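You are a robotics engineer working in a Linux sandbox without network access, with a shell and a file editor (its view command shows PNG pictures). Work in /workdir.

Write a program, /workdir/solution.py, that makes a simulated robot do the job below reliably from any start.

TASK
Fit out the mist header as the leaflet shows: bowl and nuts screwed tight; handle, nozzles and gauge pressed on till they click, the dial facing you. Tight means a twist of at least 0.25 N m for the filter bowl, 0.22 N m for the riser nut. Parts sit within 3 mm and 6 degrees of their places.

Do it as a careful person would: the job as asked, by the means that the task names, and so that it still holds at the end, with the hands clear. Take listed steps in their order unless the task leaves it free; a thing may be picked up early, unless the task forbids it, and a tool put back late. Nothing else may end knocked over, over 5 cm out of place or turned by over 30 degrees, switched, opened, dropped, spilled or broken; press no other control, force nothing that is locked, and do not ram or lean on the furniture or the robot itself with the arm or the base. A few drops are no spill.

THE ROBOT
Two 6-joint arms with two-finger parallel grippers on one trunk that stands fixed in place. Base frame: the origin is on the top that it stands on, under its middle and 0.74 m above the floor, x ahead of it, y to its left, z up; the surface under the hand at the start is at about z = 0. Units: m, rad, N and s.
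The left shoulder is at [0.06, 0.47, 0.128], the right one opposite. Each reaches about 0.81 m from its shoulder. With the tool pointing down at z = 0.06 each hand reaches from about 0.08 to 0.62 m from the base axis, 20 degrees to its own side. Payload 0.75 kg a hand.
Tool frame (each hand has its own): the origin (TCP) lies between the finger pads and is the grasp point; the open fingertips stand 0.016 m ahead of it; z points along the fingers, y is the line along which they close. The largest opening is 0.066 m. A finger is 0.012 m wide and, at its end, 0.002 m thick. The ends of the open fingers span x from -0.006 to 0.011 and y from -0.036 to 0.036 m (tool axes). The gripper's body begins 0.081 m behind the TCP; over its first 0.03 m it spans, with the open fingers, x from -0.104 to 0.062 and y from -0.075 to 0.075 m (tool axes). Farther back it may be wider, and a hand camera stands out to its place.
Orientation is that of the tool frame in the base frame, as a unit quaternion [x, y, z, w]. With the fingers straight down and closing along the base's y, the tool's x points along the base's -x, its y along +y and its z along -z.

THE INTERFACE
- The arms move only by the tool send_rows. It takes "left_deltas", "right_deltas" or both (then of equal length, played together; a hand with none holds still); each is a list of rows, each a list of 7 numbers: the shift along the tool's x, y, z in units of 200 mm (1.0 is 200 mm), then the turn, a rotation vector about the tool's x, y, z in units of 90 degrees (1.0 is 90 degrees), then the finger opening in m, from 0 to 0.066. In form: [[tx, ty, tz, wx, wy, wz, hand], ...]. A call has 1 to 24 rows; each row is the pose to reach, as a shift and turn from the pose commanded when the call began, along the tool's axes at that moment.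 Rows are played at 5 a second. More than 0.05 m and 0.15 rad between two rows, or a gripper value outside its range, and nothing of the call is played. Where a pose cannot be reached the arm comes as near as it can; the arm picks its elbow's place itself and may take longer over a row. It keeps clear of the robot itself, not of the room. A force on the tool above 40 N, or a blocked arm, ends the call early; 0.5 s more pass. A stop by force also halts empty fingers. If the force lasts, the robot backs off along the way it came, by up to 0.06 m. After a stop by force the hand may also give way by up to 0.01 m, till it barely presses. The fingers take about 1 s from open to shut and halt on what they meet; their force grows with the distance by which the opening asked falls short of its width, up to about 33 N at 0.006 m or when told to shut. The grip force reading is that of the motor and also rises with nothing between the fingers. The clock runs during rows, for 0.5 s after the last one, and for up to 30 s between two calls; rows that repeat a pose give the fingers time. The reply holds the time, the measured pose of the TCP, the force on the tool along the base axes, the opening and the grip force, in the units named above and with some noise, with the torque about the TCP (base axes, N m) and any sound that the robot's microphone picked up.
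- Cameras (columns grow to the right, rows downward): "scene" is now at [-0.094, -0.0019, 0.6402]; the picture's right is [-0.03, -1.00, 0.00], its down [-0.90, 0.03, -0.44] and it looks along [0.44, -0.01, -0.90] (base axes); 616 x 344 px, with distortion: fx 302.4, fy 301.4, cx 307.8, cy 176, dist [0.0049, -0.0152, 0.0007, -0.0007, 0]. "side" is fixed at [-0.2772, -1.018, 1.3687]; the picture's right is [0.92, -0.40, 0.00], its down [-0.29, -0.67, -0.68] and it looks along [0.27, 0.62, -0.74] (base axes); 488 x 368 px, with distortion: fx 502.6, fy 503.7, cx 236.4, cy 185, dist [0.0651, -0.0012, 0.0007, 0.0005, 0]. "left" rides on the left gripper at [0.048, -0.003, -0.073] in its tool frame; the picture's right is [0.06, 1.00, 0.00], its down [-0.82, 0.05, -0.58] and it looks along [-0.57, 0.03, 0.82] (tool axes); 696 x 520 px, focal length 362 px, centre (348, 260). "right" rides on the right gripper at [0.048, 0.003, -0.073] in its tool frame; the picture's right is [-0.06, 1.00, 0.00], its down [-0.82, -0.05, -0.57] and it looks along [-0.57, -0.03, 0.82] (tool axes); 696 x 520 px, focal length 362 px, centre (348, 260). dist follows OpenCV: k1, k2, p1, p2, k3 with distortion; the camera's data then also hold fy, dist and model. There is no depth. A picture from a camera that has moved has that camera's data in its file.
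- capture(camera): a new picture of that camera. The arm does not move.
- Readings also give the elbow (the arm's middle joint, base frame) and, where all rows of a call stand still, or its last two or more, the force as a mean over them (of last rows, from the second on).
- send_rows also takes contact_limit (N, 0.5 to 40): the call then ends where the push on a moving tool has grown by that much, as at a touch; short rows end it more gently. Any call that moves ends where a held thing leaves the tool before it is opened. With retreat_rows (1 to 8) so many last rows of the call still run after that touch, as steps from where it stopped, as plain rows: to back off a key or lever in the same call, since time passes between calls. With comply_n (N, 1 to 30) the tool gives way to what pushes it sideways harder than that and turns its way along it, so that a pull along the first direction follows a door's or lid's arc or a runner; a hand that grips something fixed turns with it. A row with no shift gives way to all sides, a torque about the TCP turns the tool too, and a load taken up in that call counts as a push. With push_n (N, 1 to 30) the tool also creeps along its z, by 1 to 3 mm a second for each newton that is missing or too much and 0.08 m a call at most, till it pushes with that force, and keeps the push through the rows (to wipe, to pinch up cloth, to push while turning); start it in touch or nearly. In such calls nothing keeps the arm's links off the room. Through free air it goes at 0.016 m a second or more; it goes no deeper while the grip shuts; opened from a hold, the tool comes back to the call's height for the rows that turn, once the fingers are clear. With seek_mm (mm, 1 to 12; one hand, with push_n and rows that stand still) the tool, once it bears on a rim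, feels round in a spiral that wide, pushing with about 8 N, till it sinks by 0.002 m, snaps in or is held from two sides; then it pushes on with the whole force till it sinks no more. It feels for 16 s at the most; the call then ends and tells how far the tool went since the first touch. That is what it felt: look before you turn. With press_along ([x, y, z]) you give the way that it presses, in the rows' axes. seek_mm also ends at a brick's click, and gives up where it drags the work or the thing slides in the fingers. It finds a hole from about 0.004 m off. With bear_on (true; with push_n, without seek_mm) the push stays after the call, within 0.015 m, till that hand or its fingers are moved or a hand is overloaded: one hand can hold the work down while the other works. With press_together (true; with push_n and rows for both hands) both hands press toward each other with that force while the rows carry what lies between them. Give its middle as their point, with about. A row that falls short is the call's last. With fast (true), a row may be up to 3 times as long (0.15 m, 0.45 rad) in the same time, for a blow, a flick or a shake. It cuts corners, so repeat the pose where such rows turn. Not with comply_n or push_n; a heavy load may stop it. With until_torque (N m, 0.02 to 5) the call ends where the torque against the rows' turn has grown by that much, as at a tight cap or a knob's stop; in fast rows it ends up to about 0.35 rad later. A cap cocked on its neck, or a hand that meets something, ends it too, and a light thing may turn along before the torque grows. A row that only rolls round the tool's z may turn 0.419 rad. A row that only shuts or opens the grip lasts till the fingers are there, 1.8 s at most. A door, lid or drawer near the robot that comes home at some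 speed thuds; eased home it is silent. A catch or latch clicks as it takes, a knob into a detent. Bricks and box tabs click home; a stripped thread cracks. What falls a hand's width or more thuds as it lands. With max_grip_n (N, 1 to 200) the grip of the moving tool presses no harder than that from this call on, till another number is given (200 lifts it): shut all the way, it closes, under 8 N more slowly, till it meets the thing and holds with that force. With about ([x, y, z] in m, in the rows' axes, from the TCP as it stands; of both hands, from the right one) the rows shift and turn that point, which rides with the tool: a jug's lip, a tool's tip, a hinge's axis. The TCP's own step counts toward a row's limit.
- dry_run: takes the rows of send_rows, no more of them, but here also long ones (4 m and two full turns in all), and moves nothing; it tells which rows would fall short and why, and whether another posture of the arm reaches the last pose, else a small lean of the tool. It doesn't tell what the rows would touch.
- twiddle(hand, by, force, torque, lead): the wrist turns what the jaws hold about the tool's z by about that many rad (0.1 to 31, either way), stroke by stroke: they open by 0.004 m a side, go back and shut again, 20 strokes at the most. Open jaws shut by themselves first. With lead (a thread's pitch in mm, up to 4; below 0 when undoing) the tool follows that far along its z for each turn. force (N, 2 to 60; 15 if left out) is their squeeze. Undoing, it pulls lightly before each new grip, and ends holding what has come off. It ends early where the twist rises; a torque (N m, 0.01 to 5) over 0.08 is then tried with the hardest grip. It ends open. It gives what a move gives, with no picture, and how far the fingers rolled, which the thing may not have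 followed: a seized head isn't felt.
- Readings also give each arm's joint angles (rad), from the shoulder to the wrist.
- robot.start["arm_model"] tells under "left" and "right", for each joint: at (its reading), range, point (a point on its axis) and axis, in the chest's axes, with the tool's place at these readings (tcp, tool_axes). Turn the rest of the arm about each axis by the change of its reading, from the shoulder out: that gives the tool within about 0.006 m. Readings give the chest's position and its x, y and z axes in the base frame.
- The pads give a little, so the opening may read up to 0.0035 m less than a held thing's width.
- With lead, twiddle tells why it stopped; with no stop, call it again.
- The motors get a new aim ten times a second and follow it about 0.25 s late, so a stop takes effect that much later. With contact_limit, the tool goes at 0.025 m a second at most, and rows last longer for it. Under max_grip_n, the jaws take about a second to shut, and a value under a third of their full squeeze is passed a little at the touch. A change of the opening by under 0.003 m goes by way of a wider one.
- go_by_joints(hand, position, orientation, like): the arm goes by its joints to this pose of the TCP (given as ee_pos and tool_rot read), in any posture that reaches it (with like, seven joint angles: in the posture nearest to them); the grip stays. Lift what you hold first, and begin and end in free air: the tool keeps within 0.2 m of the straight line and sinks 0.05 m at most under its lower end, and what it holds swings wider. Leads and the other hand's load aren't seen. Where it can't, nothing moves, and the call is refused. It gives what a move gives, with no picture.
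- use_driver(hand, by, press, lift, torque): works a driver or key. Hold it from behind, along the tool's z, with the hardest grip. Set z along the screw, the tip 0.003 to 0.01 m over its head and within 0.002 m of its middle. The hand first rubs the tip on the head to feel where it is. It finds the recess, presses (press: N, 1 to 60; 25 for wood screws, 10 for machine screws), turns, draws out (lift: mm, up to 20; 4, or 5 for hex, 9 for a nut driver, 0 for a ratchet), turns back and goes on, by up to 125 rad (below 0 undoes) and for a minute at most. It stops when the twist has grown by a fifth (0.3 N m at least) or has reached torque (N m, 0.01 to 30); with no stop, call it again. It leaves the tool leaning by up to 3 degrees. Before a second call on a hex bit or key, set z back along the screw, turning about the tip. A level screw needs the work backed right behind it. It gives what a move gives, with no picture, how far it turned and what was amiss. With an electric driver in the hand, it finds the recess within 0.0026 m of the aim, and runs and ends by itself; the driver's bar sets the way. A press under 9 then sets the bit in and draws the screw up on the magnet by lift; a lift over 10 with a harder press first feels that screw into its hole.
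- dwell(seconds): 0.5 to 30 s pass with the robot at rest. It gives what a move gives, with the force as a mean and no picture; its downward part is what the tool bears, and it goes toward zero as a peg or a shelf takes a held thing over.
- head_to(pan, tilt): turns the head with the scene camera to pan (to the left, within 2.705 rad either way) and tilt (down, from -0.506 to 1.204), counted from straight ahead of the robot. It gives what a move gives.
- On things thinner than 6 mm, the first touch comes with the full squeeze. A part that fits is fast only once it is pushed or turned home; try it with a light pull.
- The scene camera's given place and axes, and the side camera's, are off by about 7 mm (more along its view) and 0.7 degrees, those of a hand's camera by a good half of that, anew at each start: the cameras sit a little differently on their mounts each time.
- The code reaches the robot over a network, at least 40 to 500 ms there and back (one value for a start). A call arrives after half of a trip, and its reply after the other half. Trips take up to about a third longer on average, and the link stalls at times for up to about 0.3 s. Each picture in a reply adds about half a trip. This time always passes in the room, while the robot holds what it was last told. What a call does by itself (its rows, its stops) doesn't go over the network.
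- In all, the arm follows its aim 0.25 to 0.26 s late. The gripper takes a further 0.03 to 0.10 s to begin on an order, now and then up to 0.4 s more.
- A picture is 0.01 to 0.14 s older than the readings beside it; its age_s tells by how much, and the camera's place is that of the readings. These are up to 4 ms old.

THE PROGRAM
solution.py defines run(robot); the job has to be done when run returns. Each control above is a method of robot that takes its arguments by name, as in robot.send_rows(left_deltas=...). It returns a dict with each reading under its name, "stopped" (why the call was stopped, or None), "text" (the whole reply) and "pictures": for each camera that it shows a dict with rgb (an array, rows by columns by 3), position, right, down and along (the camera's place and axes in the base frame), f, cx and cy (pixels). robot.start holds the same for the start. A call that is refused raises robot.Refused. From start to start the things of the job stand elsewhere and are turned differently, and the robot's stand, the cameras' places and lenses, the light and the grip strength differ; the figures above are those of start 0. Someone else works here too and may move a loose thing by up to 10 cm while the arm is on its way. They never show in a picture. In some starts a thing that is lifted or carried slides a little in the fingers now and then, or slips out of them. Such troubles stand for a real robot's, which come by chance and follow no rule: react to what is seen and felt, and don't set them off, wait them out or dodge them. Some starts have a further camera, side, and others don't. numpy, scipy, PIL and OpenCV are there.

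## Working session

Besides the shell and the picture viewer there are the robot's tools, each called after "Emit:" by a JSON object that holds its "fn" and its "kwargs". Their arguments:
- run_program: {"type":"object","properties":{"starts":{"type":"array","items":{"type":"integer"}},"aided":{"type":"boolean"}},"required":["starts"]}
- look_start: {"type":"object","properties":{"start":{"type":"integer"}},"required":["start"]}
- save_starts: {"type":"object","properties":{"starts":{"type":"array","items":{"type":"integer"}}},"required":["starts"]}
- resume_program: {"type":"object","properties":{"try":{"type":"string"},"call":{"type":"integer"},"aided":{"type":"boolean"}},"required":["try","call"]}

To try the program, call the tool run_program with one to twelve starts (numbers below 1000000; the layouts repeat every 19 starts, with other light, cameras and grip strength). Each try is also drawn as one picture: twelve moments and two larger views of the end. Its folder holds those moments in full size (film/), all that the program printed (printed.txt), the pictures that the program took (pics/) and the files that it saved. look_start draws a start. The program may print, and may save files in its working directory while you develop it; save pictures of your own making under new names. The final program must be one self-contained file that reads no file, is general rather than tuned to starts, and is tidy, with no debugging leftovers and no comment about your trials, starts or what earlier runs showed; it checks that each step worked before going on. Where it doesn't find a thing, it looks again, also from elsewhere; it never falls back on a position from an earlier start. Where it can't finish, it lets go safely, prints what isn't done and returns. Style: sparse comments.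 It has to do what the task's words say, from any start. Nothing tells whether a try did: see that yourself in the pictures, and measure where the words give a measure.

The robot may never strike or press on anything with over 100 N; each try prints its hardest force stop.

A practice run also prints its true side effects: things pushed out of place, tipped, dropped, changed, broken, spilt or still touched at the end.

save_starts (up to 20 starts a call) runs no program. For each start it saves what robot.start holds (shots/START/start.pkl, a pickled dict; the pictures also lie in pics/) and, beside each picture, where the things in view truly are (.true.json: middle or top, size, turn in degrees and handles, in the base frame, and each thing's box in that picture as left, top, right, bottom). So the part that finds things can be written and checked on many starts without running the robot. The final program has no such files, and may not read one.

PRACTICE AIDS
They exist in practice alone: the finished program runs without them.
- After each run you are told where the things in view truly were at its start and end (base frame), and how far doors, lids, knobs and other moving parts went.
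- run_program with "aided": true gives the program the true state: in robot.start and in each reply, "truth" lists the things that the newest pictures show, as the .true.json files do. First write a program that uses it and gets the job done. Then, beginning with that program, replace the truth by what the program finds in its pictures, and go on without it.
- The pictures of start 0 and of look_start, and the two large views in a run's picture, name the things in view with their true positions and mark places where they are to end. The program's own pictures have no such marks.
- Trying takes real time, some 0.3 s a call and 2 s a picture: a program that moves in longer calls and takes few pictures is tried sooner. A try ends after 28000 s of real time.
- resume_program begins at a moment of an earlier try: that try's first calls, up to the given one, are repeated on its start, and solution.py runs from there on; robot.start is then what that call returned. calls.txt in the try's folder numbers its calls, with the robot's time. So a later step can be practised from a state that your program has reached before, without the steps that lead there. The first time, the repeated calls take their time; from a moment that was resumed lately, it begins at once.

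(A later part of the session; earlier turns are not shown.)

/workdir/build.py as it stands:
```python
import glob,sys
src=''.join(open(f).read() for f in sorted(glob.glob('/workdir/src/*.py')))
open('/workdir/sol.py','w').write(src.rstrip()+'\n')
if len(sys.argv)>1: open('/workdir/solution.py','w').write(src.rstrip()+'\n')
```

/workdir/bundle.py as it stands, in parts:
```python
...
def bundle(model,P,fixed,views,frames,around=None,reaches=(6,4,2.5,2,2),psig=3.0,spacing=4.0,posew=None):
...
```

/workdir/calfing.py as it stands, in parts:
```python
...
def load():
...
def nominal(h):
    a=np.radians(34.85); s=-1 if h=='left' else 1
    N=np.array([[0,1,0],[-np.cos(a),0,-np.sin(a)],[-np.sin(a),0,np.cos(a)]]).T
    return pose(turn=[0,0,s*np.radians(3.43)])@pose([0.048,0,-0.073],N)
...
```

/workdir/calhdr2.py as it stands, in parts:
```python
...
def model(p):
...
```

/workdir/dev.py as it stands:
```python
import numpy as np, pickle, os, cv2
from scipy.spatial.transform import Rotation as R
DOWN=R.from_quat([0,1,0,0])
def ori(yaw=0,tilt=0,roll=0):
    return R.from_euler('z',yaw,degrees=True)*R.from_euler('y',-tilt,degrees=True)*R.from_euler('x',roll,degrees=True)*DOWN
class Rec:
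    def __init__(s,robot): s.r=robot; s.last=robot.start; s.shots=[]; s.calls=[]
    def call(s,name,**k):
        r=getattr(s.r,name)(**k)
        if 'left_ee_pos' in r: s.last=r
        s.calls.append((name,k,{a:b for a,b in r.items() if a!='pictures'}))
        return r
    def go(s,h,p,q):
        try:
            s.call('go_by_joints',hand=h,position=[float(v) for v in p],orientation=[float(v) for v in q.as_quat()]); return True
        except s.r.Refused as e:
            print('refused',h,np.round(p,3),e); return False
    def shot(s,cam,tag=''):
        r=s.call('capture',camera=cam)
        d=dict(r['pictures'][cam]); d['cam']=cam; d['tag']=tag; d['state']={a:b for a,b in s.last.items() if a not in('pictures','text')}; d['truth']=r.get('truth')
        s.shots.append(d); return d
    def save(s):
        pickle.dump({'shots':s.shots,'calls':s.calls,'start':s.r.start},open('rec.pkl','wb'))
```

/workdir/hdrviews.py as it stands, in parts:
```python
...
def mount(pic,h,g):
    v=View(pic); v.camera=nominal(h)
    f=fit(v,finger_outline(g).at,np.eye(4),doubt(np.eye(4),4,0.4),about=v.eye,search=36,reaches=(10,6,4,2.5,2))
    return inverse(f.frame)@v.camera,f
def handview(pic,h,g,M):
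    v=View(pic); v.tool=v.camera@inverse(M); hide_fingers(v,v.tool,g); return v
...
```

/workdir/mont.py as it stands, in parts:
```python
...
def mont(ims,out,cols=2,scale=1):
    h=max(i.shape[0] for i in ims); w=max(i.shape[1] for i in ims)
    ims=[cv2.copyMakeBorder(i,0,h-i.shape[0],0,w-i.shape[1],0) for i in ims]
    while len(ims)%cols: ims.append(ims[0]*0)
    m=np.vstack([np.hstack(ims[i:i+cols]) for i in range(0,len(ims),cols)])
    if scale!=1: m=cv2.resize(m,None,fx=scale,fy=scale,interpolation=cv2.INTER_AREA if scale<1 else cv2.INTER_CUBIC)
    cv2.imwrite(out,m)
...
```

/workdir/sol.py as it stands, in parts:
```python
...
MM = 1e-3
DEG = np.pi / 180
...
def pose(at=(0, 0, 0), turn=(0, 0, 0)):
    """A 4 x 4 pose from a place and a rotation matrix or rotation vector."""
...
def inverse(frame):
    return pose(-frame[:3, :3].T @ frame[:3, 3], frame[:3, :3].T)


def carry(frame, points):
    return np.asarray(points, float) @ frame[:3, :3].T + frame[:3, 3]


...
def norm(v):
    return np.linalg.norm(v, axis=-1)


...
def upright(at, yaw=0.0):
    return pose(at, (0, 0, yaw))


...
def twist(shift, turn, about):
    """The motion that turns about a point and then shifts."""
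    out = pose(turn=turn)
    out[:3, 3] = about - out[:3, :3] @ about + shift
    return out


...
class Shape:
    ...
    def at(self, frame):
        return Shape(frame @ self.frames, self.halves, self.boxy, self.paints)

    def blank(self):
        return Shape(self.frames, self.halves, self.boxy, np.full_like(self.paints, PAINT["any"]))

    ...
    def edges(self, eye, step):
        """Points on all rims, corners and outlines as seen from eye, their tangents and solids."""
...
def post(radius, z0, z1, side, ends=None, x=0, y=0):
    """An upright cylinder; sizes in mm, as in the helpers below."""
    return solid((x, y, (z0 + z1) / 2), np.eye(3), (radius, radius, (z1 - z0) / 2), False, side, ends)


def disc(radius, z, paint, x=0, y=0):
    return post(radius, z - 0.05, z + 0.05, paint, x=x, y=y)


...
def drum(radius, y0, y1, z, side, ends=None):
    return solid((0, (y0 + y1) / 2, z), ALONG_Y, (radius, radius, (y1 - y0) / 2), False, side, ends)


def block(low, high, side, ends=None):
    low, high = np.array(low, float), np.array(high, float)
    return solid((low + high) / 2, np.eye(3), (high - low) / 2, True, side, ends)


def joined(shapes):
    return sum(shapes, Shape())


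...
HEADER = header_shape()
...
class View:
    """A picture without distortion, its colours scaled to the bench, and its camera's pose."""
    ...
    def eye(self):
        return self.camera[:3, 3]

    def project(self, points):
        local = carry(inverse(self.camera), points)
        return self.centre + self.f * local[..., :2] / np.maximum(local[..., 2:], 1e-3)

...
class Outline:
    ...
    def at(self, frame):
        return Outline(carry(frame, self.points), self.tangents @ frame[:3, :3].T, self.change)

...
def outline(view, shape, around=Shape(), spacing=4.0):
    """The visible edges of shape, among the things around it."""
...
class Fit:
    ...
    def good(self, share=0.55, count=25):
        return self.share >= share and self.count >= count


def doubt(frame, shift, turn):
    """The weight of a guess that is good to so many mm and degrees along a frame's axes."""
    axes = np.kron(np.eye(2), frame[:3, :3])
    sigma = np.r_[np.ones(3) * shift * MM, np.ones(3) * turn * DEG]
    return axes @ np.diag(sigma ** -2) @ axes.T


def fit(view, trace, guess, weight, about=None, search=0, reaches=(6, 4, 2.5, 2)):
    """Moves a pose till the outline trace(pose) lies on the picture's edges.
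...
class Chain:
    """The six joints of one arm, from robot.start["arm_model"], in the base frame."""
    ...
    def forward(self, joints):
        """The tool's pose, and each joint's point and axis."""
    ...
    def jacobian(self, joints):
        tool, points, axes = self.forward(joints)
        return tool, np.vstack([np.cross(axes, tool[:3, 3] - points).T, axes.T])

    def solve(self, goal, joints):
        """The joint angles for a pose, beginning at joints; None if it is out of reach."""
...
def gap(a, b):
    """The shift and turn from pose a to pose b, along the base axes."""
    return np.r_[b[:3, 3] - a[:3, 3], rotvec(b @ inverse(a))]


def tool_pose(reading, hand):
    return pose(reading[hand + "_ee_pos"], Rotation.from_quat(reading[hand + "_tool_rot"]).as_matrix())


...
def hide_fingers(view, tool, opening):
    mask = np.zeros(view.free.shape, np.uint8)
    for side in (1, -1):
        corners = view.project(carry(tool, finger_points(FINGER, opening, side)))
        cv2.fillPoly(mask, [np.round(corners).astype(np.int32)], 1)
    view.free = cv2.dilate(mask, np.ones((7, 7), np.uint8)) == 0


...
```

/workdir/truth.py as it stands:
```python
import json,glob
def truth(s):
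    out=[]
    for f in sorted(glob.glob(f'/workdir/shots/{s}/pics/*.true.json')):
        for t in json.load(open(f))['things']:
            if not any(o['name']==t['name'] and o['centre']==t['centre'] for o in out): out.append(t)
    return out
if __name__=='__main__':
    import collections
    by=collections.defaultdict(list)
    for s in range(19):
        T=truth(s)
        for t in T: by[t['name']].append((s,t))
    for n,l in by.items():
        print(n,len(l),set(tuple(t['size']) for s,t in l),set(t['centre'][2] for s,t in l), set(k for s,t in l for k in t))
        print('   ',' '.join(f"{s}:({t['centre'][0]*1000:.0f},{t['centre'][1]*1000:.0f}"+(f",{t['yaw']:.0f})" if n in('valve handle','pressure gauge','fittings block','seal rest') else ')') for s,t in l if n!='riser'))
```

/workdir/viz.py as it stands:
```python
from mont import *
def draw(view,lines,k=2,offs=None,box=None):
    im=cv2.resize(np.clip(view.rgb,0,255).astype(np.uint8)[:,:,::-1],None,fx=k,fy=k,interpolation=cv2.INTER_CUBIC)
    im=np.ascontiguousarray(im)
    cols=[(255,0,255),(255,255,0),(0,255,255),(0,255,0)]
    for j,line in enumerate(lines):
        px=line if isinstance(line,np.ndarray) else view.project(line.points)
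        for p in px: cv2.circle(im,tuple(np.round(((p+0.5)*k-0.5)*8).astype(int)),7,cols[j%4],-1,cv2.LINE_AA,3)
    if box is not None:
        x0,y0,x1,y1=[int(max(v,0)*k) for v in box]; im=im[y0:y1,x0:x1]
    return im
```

```bash
cd /workdir; cat > kin2.py <<'E'
from hdrviews import *
HP={4:(.34,.10),9:(.44,0.0),11:(.44,.15),14:(.44,0.0)}
out={}
for st in HP:
    d=pickle.load(open(f'runs/005_start{st}/rec.pkl','rb')); S=d['shots']; H=upright((*HP[st],0),-np.pi/2)
    for h in ('left','right'):
        M,f=mount([s for s in S if s['tag']=='fing' and s['cam']==h][0],h,.066); L=[]
        ch=Chain(d['start']['arm_model'][h],np.array(d['start']['chest position']))
        for s in S:
            if s['cam']!=h or s['tag']=='fing': continue
            w=handview(s,h,.066,M); read=w.camera@inverse(nominal(h)); w.camera=read@M
            g=fit(w,lambda T:outline(w,HEADER.at(T)),H,doubt(read,12,4),about=read[:3,3],search=50,reaches=(12,8,6,4,2.5,2,2))
            if g.good(.65,150):
                q=ch.solve(read,np.array(s['state'][h+'_joint angles'])[ch.used])
                L.append((q,read,H@inverse(g.frame)@read,g.share,g.count))
        out[st,h]=(ch,L); E=np.array([gap(l[1],l[2]) for l in L])/np.r_[[MM]*3,[DEG]*3]
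        print(st,h,len(L),E.mean(0),E.std(0))
pickle.dump(out,open('kin.pkl','wb'))
E
python3 kin2.py; cat > kin3.py <<'E'
import pickle
from sol import *
np.set_printoptions(linewidth=200,suppress=True,precision=2)
out=pickle.load(open('kin.pkl','rb'))
U=np.r_[[MM]*3,[DEG]*3]
def basis(ch,q,mode):
    tool,J=ch.jacobian(q); p=tool[:3,3]; _,pts,ax=ch.forward(q)
    cols=[J[:,j]*DEG for j in range(6)]
    if mode>=1:
        for a in np.eye(3): cols.append(np.r_[a*MM,0,0,0])
    if mode>=2:
        for a in tool[:3,:3].T[:2]: cols.append(np.r_[0,0,0,a*DEG])
        for a in tool[:3,:3].T: cols.append(np.r_[a*MM,0,0,0])
    if mode>=3:
        for j in (1,2): cols.append(J[:,j]*DEG*(np.cross(pts[4]-pts[j],-Z)@ax[j])/0.3)
    return np.array(cols).T
for mode in (0,1,2,3):
  print('mode',mode)
  for k,(ch,L) in out.items():
    W=1/(U*[1,1,1,.25,.25,.25]); A=np.vstack([basis(ch,l[0],mode)*W[:,None] for l in L]); b=np.concatenate([gap(l[1],l[2])*W for l in L])
    x=np.linalg.solve(A.T@A+np.eye(A.shape[1])/9,A.T@b); r=((b-A@x).reshape(-1,6)/W/U)
    if mode in(1,3) or k[0]==4: print(k,r.std(0),x)
E
python3 kin3.py
```

```text
4 left 28 [5.9 8.5 2.7 2.7 2.3 1.1] [3.7 3.8 0.9 0.7 1.3 0.1]
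4 right 25 [-0.5 -6.9 10.1 -1.3  2.1 -3.1] [1.9 1.4 0.7 0.9 0.3 0.2]
9 left 27 [3.3 1.4 1.3 2.  0.  0.3] [1.6 0.8 1.4 0.3 0.8 0.3]
9 right 26 [ 2.4  2.6 -5.7 -1.7 -1.7  0.2] [2.2 1.4 1.4 0.4 0.7 0.3]
11 left 30 [ 2.2  0.8  1.2  2.5 -0.  -0.2] [1.6 1.  0.7 0.3 1.  0.3]
11 right 25 [ 2.8 -4.9  1.  -1.7  1.5 -0.5] [1.6 0.9 0.6 0.3 0.5 0.1]
14 left 28 [-4.9  0.4  3.9 -3.4  1.6 -3.1] [2.9 1.1 1.1 0.5 1.2 0.5]
14 right 29 [ 1.1 -1.4  0.9 -0.7  0.9  0.3] [1.  0.5 0.8 0.2 0.2 0.1]
mode 0
(4, 'left') [1.59 4.6  2.95 0.38 0.22 0.08] [-1.3   1.53 -2.26 -0.39  4.38 -0.17]
(4, 'right') [2.13 2.26 1.   0.2  0.31 0.07] [-1.19  0.24 -2.17  1.14  4.24  1.85]
mode 1
(4, 'left') [0.95 0.51 0.9  0.41 0.22 0.08] [ 0.15  0.05 -0.4  -0.34  4.13  1.28 13.74  0.01  0.69]
(4, 'right') [1.21 1.77 1.42 0.2  0.3  0.07] [-1.    0.62 -0.37  1.16  2.04  2.05  0.41 -1.95 11.87]
(9, 'left') [0.8  0.41 1.42 0.26 0.25 0.1 ] [ 0.46  0.23 -0.1  -1.6   1.25  0.92  3.98 -2.77  2.08]
(9, 'right') [0.99 1.01 1.36 0.24 0.18 0.13] [ 0.5  -0.19  0.33 -2.51  0.01  0.42 -0.34  6.99 -5.2 ]
(11, 'left') [0.89 0.4  0.71 0.2  0.24 0.08] [ 0.73  0.32 -0.19 -2.11  1.44  0.7   3.47 -3.43  2.06]
(11, 'right') [0.75 0.56 0.67 0.2  0.17 0.09] [-0.31  0.26 -0.03  0.15  2.08  0.14  5.45  1.39  2.57]
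(14, 'left') [0.83 0.61 1.13 0.2  0.28 0.08] [-1.2   0.05 -0.11  3.83 -0.83 -4.69 -4.4   6.16  3.78]
(14, 'right') [0.69 0.45 0.81 0.17 0.24 0.08] [-0.24  0.31  0.07  0.19  0.69 -0.57  1.94  0.76  3.18]
mode 2
(4, 'left') [0.77 0.54 0.78 0.16 0.22 0.08] [ 0.05 -0.08 -0.41 -0.51  4.12  1.18 12.66 -1.67 -0.59  0.41  0.27  0.8   1.07 -0.5 ]
(4, 'right') [0.68 0.35 0.67 0.07 0.16 0.06] [-0.79 -0.11  0.17  1.44  2.17  2.24  7.95  1.02  4.81  0.4   0.21  4.25  2.87 -5.26]
mode 3
(4, 'left') [0.76 0.55 0.72 0.16 0.23 0.08] [ 0.03  0.14  0.01 -0.51  4.1   1.16 12.23 -1.47 -0.46  0.4   0.27  0.66  1.15 -0.52 -0.12 -0.47]
(4, 'right') [0.65 0.37 0.64 0.07 0.16 0.06] [-0.8   0.11 -0.38  1.45  2.1   2.23  7.67  0.67  5.07  0.42  0.2   4.1   2.85 -5.48 -0.12  0.56]
(9, 'left') [0.76 0.41 1.31 0.08 0.26 0.1 ] [ 0.39  0.19  2.35 -1.73  1.15  0.86  2.9  -3.62  0.72  0.24  0.26  0.11  0.68 -0.98 -0.02 -2.48]
(9, 'right') [0.6  0.73 1.34 0.14 0.19 0.12] [ 0.71  0.44 -0.32 -2.36 -0.57  0.62 -0.43  2.89 -0.96  0.2  -0.22 -1.95  1.53  0.37 -0.18  0.92]
(11, 'left') [0.77 0.44 0.68 0.09 0.22 0.09] [ 0.69  0.13 -0.06 -2.19  1.45  0.67  3.46 -4.43  0.6   0.11  0.21  0.53  0.5  -0.87  0.06 -0.11]
(11, 'right') [0.66 0.41 0.61 0.07 0.16 0.09] [-0.48 -0.21  0.75  0.01  1.91 -0.02  4.36  4.34  0.78 -0.17  0.26  1.03 -1.18 -1.12  0.12 -0.48]
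(14, 'left') [0.64 0.38 1.   0.05 0.25 0.07] [-1.19 -0.18  1.22  3.67 -0.74 -4.67 -3.41  3.92  1.14  0.31  0.07  1.72  0.3  -1.27 -0.04 -1.25]
(14, 'right') [0.63 0.39 0.74 0.08 0.18 0.08] [-0.15  0.06  1.82  0.15  0.59 -0.49  2.66  0.45  1.13 -0.01  0.31  0.26  0.45 -1.51  0.08 -1.69]
```

```bash
cd /workdir; cat >> src/f_kin.py <<'E'
def nudged(frame, step):
    return twist(step[:3], step[3:], frame[:3, 3]) @ frame


class Misreading:
    """How far the tool truly lies from its reading, learnt from pictures of the header.

    The unknowns are offsets of the joints, of the arm's foot and of the tool.
    """

    def __init__(self, chain):
        self.chain = chain
        sigma = np.r_[np.array([1.0, 0.5, 0.7, 2.5, 2.5, 2.5]) * DEG, 10 * MM, 10 * MM, 4 * MM,
                      np.full(3, 1.5 * MM), np.full(2, 0.4 * DEG)]
        self.offsets, self.spread = np.zeros(len(sigma)), np.diag(sigma ** 2)
        self.rest = np.diag(np.r_[np.full(3, 0.9 * MM), np.full(3, 0.25 * DEG)] ** 2)

    def terms(self, joints):
        tool, jacobian = self.chain.jacobian(joints)
        axes = np.kron(np.eye(2), tool[:3, :3])
        return np.hstack([jacobian, np.eye(6)[:, :3], axes[:, :5]])

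    def error(self, joints):
        return self.terms(joints) @ self.offsets

    def weight(self, joints):
        terms = self.terms(joints)
        return np.linalg.inv(terms @ self.spread @ terms.T + 2 * self.rest)

    def learn(self, joints, error, weight):
        terms = self.terms(joints)
        noise = self.rest + np.linalg.inv(weight + doubt(np.eye(4), 100, 30))
        gain = self.spread @ terms.T @ np.linalg.inv(terms @ self.spread @ terms.T + noise)
        self.offsets = self.offsets + gain @ (error - terms @ self.offsets)
        self.spread = self.spread - gain @ terms @ self.spread


E
python3 build.py; cat > partviews.py <<'E'
from hdrviews import *
from truth import truth
HP={(3,0):(.34,.10),(5,4):(.34,.10),(5,9):(.44,0.0),(5,11):(.44,.15),(5,14):(.44,0.0)}
out=[]
for (run,st),hp in HP.items():
    d=pickle.load(open(f'runs/00{run}_start{st}/rec.pkl','rb')); S=d['shots']; H=upright((*hp,0),-np.pi/2)
    for h in ('left','right'):
        M,f=mount(d['start']['pictures'][h] if run==3 else [s for s in S if s['tag']=='fing' and s['cam']==h][0],h,.066)
        ch=Chain(d['start']['arm_model'][h],np.array(d['start']['chest position'])); mis=Misreading(ch); L=[]
        for s in S:
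            if s['cam']!=h: continue
            w=handview(s,h,.066,M); read=w.camera@inverse(nominal(h)); q=ch.solve(read,np.array(s['state'][h+'_joint angles'])[ch.used])
            tool=nudged(read,mis.error(q)); w.camera=tool@M; L.append((s,read,q))
            if s['tag'] not in('kin','hdr','hdrside','hdrend'): continue
            g=fit(w,lambda T:outline(w,HEADER.at(T)),H,mis.weight(q),about=tool[:3,3],search=50,reaches=(12,8,6,4,2.5,2,2))
            if g.good(.65,150): mis.learn(q,gap(read,H@inverse(g.frame)@tool),g.weight)
        for s,read,q in L: out.append(dict(pic=s,h=h,M=M,tool=nudged(read,mis.error(q)),st=st,H=H,T=truth(st)))
pickle.dump(out,open('partviews.pkl','wb')); print(len(out))
E
python3 partviews.py; cat > calparts.py <<'E'
from hdrviews import *
from bundle import bundle
import sys
def N(p): return type('P',(),p)
MODELS={
'riser nut':(dict(r=17.6,h=19,rt=17,hc=17,rh=6.8),lambda p:joined([post(p.r,0,p.hc,'slate'),post(p.rt,0,p.h,'slate','grey'),disc(p.rh,p.h,'hole')]),('h',)),
'mist nozzle':(dict(r=9.4,h1=19,rn=2.2,rd=8.5,h2=29,h=32),lambda p:joined([post(p.r,0,p.h1,'leaf','green'),post(p.rn,p.h1,p.h2,'leaf'),post(p.rd,p.h2,p.h,'leaf','green')]),('h',)),
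'riser':(dict(rf=11,f0=14,f1=17,r=6,h1=84,rt=4.3,h2=92,rtt=3,h=95),lambda p:joined([post(p.rf,p.f0,p.f1,'black'),post(p.r,p.f1,p.h1,'black'),post(p.rt,p.h1,p.h2,'black'),post(p.rtt,p.h2,p.h,'black')]),('f0',)),
'filter screen':(dict(r=12.5,h0=7,h1=70,h=77,rm=11.5,rb=9.5),lambda p:joined([post(p.r,0,p.h0,'blue'),post(p.rm,p.h0,p.h1,'mesh'),post(p.r,p.h1,p.h,'blue'),disc(p.rb,p.h,'hole')]),()),
'filter bowl':(dict(r=27,h0=23,rg=24,h1=78,rt=21,h=85),lambda p:joined([post(p.r,0,p.h0,'black'),post(p.rg,p.h0,p.h1,'glass'),post(p.rt,p.h1,p.h,'glass')]),()),
'filter seal':(dict(r=27,ri=21,h=5,h0=0.5),lambda p:joined([post(p.r,p.h0,p.h,'orange'),disc(p.ri,p.h,'wood')]),('h',)),
'valve handle':(dict(a=30,b=7,h=20),lambda p:joined([block((-p.a,-p.b,0),(p.a,p.b,p.h),'wine','red')]),()),
'pressure gauge':(dict(r=25,zc=55,y0=-12,y1=-8,y2=12,rd=22.5,rb=25,rs=5.5,h0=15,rx=8,h1=24,rn=5),lambda p:joined([drum(p.r,p.y1,p.y2,p.zc,'black'),drum(p.rb,p.y0,p.y1,p.zc,'steel'),drum(p.rd,p.y0-.1,p.y0,p.zc,'white'),post(p.rs,0,p.h0,'brass'),post(p.rx,p.h0,p.h1,'brass'),post(p.rn,p.h1,p.zc,'brass')]),()),
}
D=pickle.load(open('partviews.pkl','rb')); ims=[]
for name in (sys.argv[1:] or MODELS):
    P,mk,fixed=MODELS[name]; model=lambda p:mk(N(p)); V=[];F=[];A=[];W=[];C=[]
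    for d in D:
        for t in d['T']:
            if t['name']!=name: continue
            T=upright((*t['centre'][:2],t['foot_top_z'][0]),np.radians(t['yaw'])); cam=d['tool']@d['M']; l=carry(inverse(cam),t['centre'])
            if l[2]<0 or norm(l)>0.26: continue
            u=l[:2]/l[2]*362+(348,260)
            if not(50<u[0]<646 and 50<u[1]<440) or (u[1]>170 and abs(u[0]-348)>90): continue
            C.append((norm(l),d,T))
    for _,d,T in sorted(C,key=lambda c:c[0])[:24]:
        v=View(d['pic']); v.camera=d['tool']@d['M']; hide_fingers(v,d['tool'],.066); ar=HEADER.at(d['H']).blank()
        f=fit(v,lambda T:outline(v,model(P).at(T),ar,2.5),T,doubt(T,(2,2,1.5),.4),search=10,reaches=(4,3))
        if f.count>15: V.append(v);F.append(f.frame);A.append(ar);W.append(doubt(T,(2,2,1.0),.3))
    print(name,len(V)); P,F=bundle(model,P,fixed,V,F,A,reaches=(4,3,2,2,2),spacing=2.5,posew=W)
    for i in (0,len(V)//2,len(V)-1)[:3 if len(sys.argv)>1 else 2]:
        L=outline(V[i],model(P).at(F[i]),A[i],4); px=V[i].project(L.points); c=(px.max(0)+px.min(0))/2; r=np.ptp(px,axis=0).max()/2+12
        im=draw(V[i],[L],200/r,box=(c[0]-r,c[1]-r,c[0]+r,c[1]+r))[::-1,::-1]; ims.append(im)
mont(ims,'view/a.png',4)
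E
python3 calparts.py
```

```text
271
riser nut 24
median 0.43109386232065133 share 0.44581770028691237
r=17.24 rt=17.13 hc=19.08 rh=6.40
mist nozzle 24
median 0.19279999358700478 share 0.7495583038869258
r=9.39 h1=18.08 rn=1.59(±0.2) rd=8.37 h2=29.21(±0.2)
riser 24
median 0.07202715291892044 share 0.9784873188405797
rf=11.09 f1=16.93(±0.2) r=5.92 h1=84.09(±0.2) rt=4.38 h2=91.54(±0.3) rtt=3.23 h=94.60(±0.4)
filter screen 15
median 0.14362368358339384 share 0.8445890968266884
r=12.62 h0=7.89(±0.3) h1=68.53(±0.3) h=76.65(±0.2) rm=11.43 rb=9.32
filter bowl 21
median 0.20073591504613875 share 0.8653908530651963
r=26.47 h0=23.63(±0.2) rg=24.56 h1=74.50(±0.2) rt=21.61 h=83.10(±0.2)
filter seal 12
median 0.1820092016203667 share 0.9587591240875912
r=27.07 ri=21.01 h0=3.82(±0.2)
valve handle 7
median 0.2777598619114554 share 0.6261770244821092
a=29.85 b=7.02 h=16.56(±0.2)
pressure gauge 19
median 0.18532311376300298 share 0.7236258437801351
r=25.14 zc=54.60(±0.4) y0=-13.17(±0.3) y1=-7.28(±0.3) y2=11.30(±0.3) rd=22.85 rb=25.27 rs=5.12(±0.2) h0=15.78(±0.7) rx=8.46(±0.3) h1=24.00(±3.0) rn=5.00(±3.0)
```

View /workdir/view/a.png

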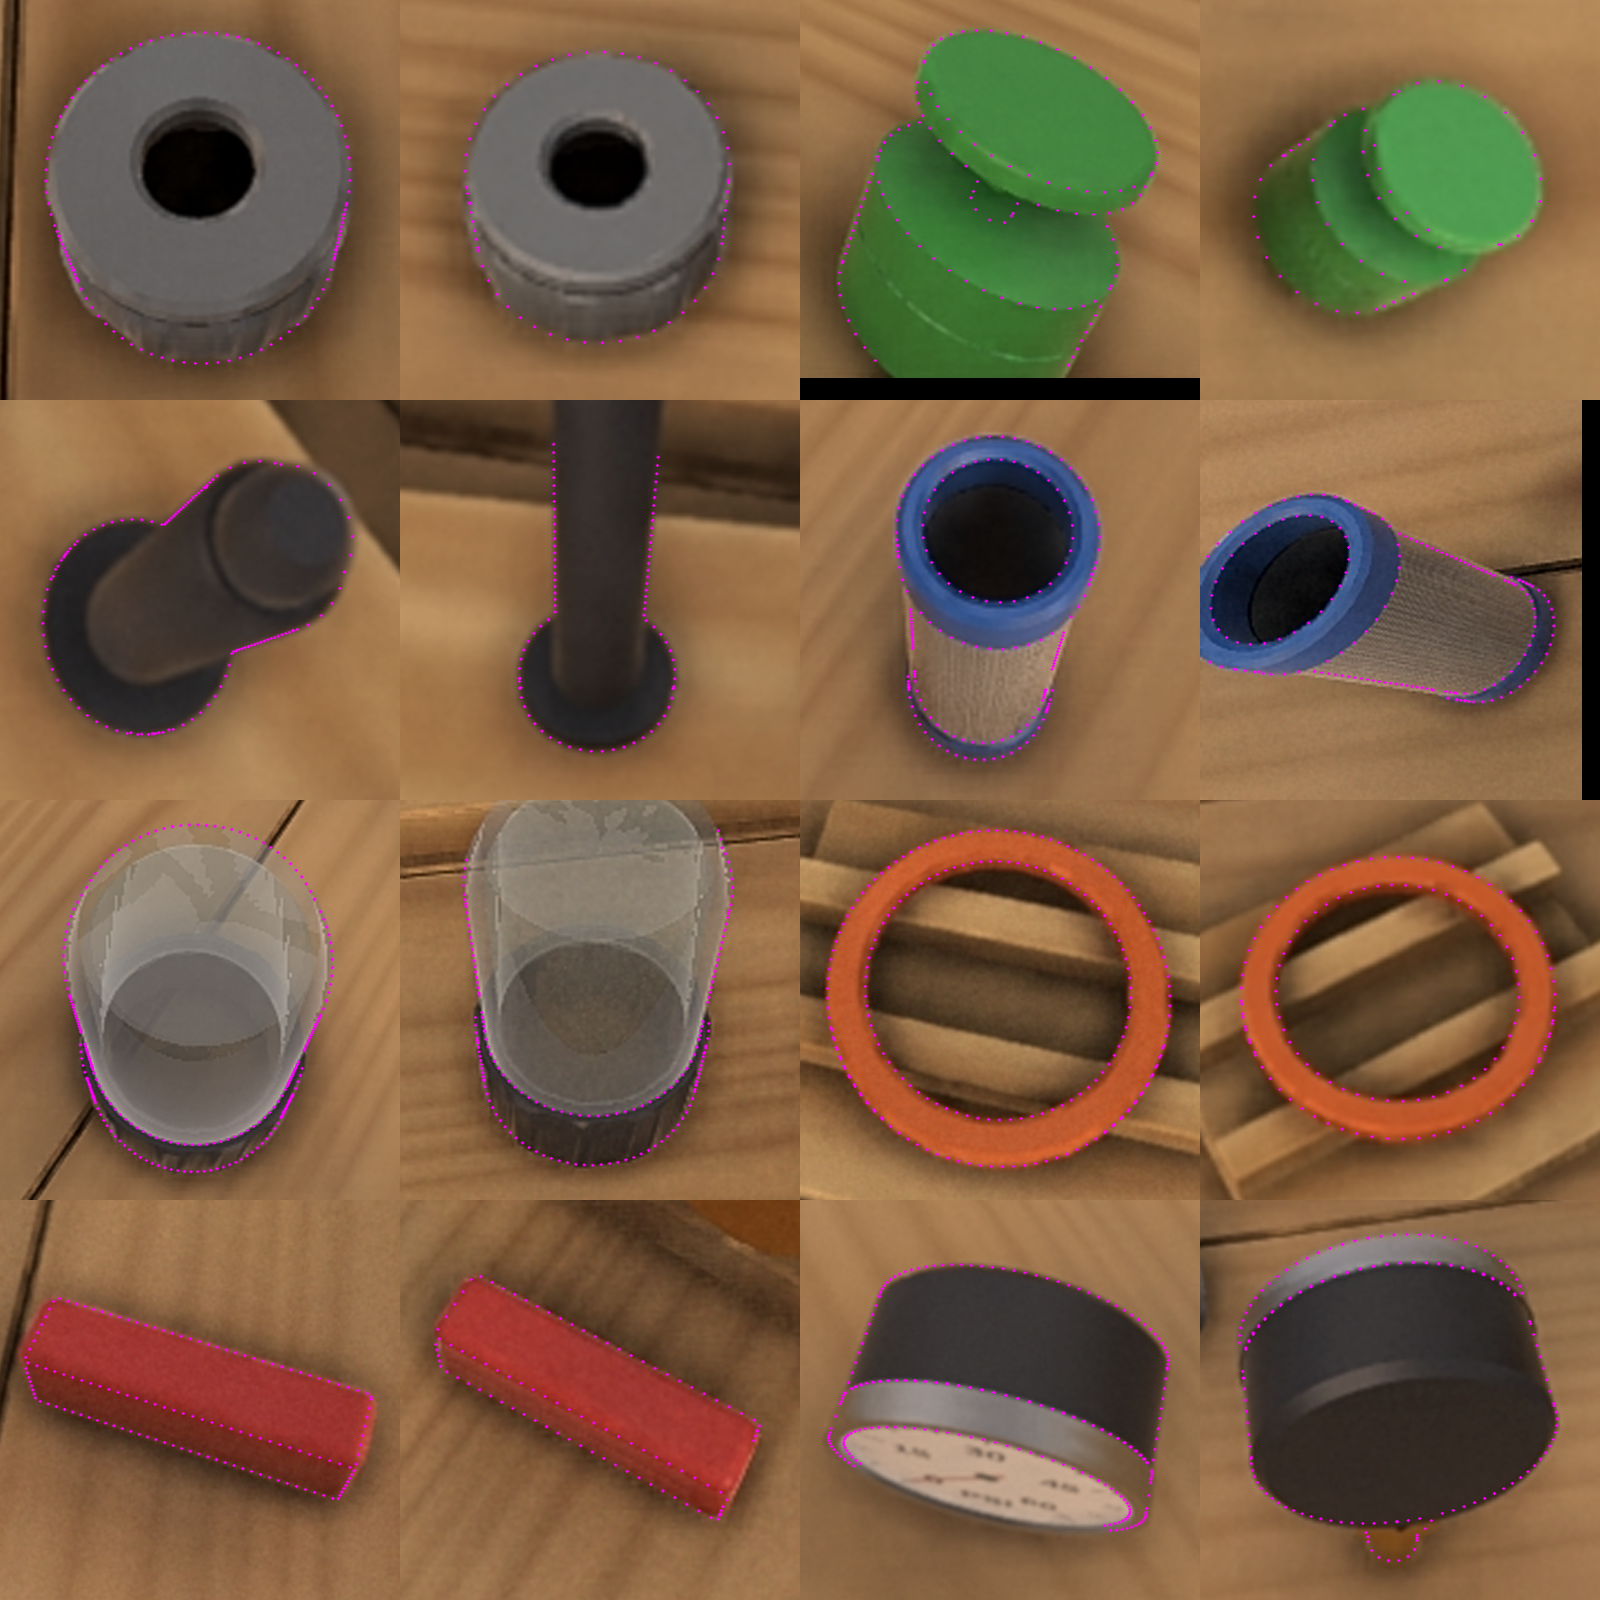

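```bash
cd /workdir
python3 - <<'E'
import re
s=open('/workdir/calparts.py').read()
s=s.replace("""(dict(r=17.6,h=19,rt=17,hc=17,rh=6.8),lambda p:joined([post(p.r,0,p.hc,'slate'),post(p.rt,0,p.h,'slate','grey'),disc(p.rh,p.h,'hole')]),('h',))""",
"""(dict(r=17.3,h=18.6,h0=0.5,rh=6.6,zh=18.6),lambda p:joined([post(p.r,p.h0,p.h,'slate','grey'),disc(p.rh,p.h,'hole')]),('h','zh'))""")
s=s.replace("(dict(a=30,b=7,h=20),lambda p:joined([block((-p.a,-p.b,0),(p.a,p.b,p.h),'wine','red')]),())","(dict(a=30,b=7,h=19,h0=2),lambda p:joined([block((-p.a,-p.b,p.h0),(p.a,p.b,p.h),'red')]),('h',))")
open('/workdir/calparts.py','w').write(s)
E
python3 calparts.py 'riser nut' 'valve handle'; cp view/a.png view/b.png
cat > body.py <<'E'
from hdrviews import *
d=pickle.load(open('runs/004_start0/rec.pkl','rb')); S=d['shots']; M,_=mount(S[0],'left',.066)
B=joined([block((-25,-78,-111),(30,78,-81),'black'),block((30,-12,-100),(66,12,-73),'black'),block((-106,-30,-160),(-45,30,-108),'black'),block((-30,-30,-230),(35,30,-111),'black'),
 block((-27,35,-81),(33,65,-40),'black'),block((-18,34,-40),(25,59,-15),'black'),block((-9,33,-15),(16,48,2),'black'),block((-4,33,2),(12,40,16),'black')])
ims=[]
for s in S[12:14]:
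    v=handview(s,'left',.066,M); T=tool_pose(s['state'],'right')
    v.camera=pose(turn=[0,0,0.03])@pose(-v.eye)@v.camera; v.camera[:3,3]=s['position']
    sh=B.at(T); p,_,_=sh.edges(v.eye,0.003); px=v.project(p)
    v.rgb=255*(v.rgb/255)**.6
    ims.append(draw(v,[px],2,box=(230,70,490,370))[::-1,::-1])
d=pickle.load(open('runs/005_start9/rec.pkl','rb')); s=[s for s in d['shots'] if s['cam']=='scene'][0]; v=View(s)
R=joined([post(68,0,65,'black',x=-5),post(50,65,130,'black',x=-5),post(110,0,15,'black',x=60,y=470),post(78,0,95,'black',x=60,y=470),post(110,0,15,'black',x=60,y=-470),post(78,0,95,'black',x=60,y=-470)])
p,_,_=R.edges(v.eye,0.008); ims.append(draw(v,[v.project(p)],1.75))
h=600; cv2.imwrite('view/a.png',np.hstack([cv2.resize(i,(int(i.shape[1]*h/i.shape[0]),h)) for i in ims]))
E
python3 body.py
```

```text
riser nut 24
median 0.2667670138863457 share 0.720554926387316
r=17.30 h0=0.29 rh=6.45
valve handle 7
median 0.1947483507527102 share 0.8173618940248027
a=29.70 b=6.41 h0=1.26(±0.2)
```

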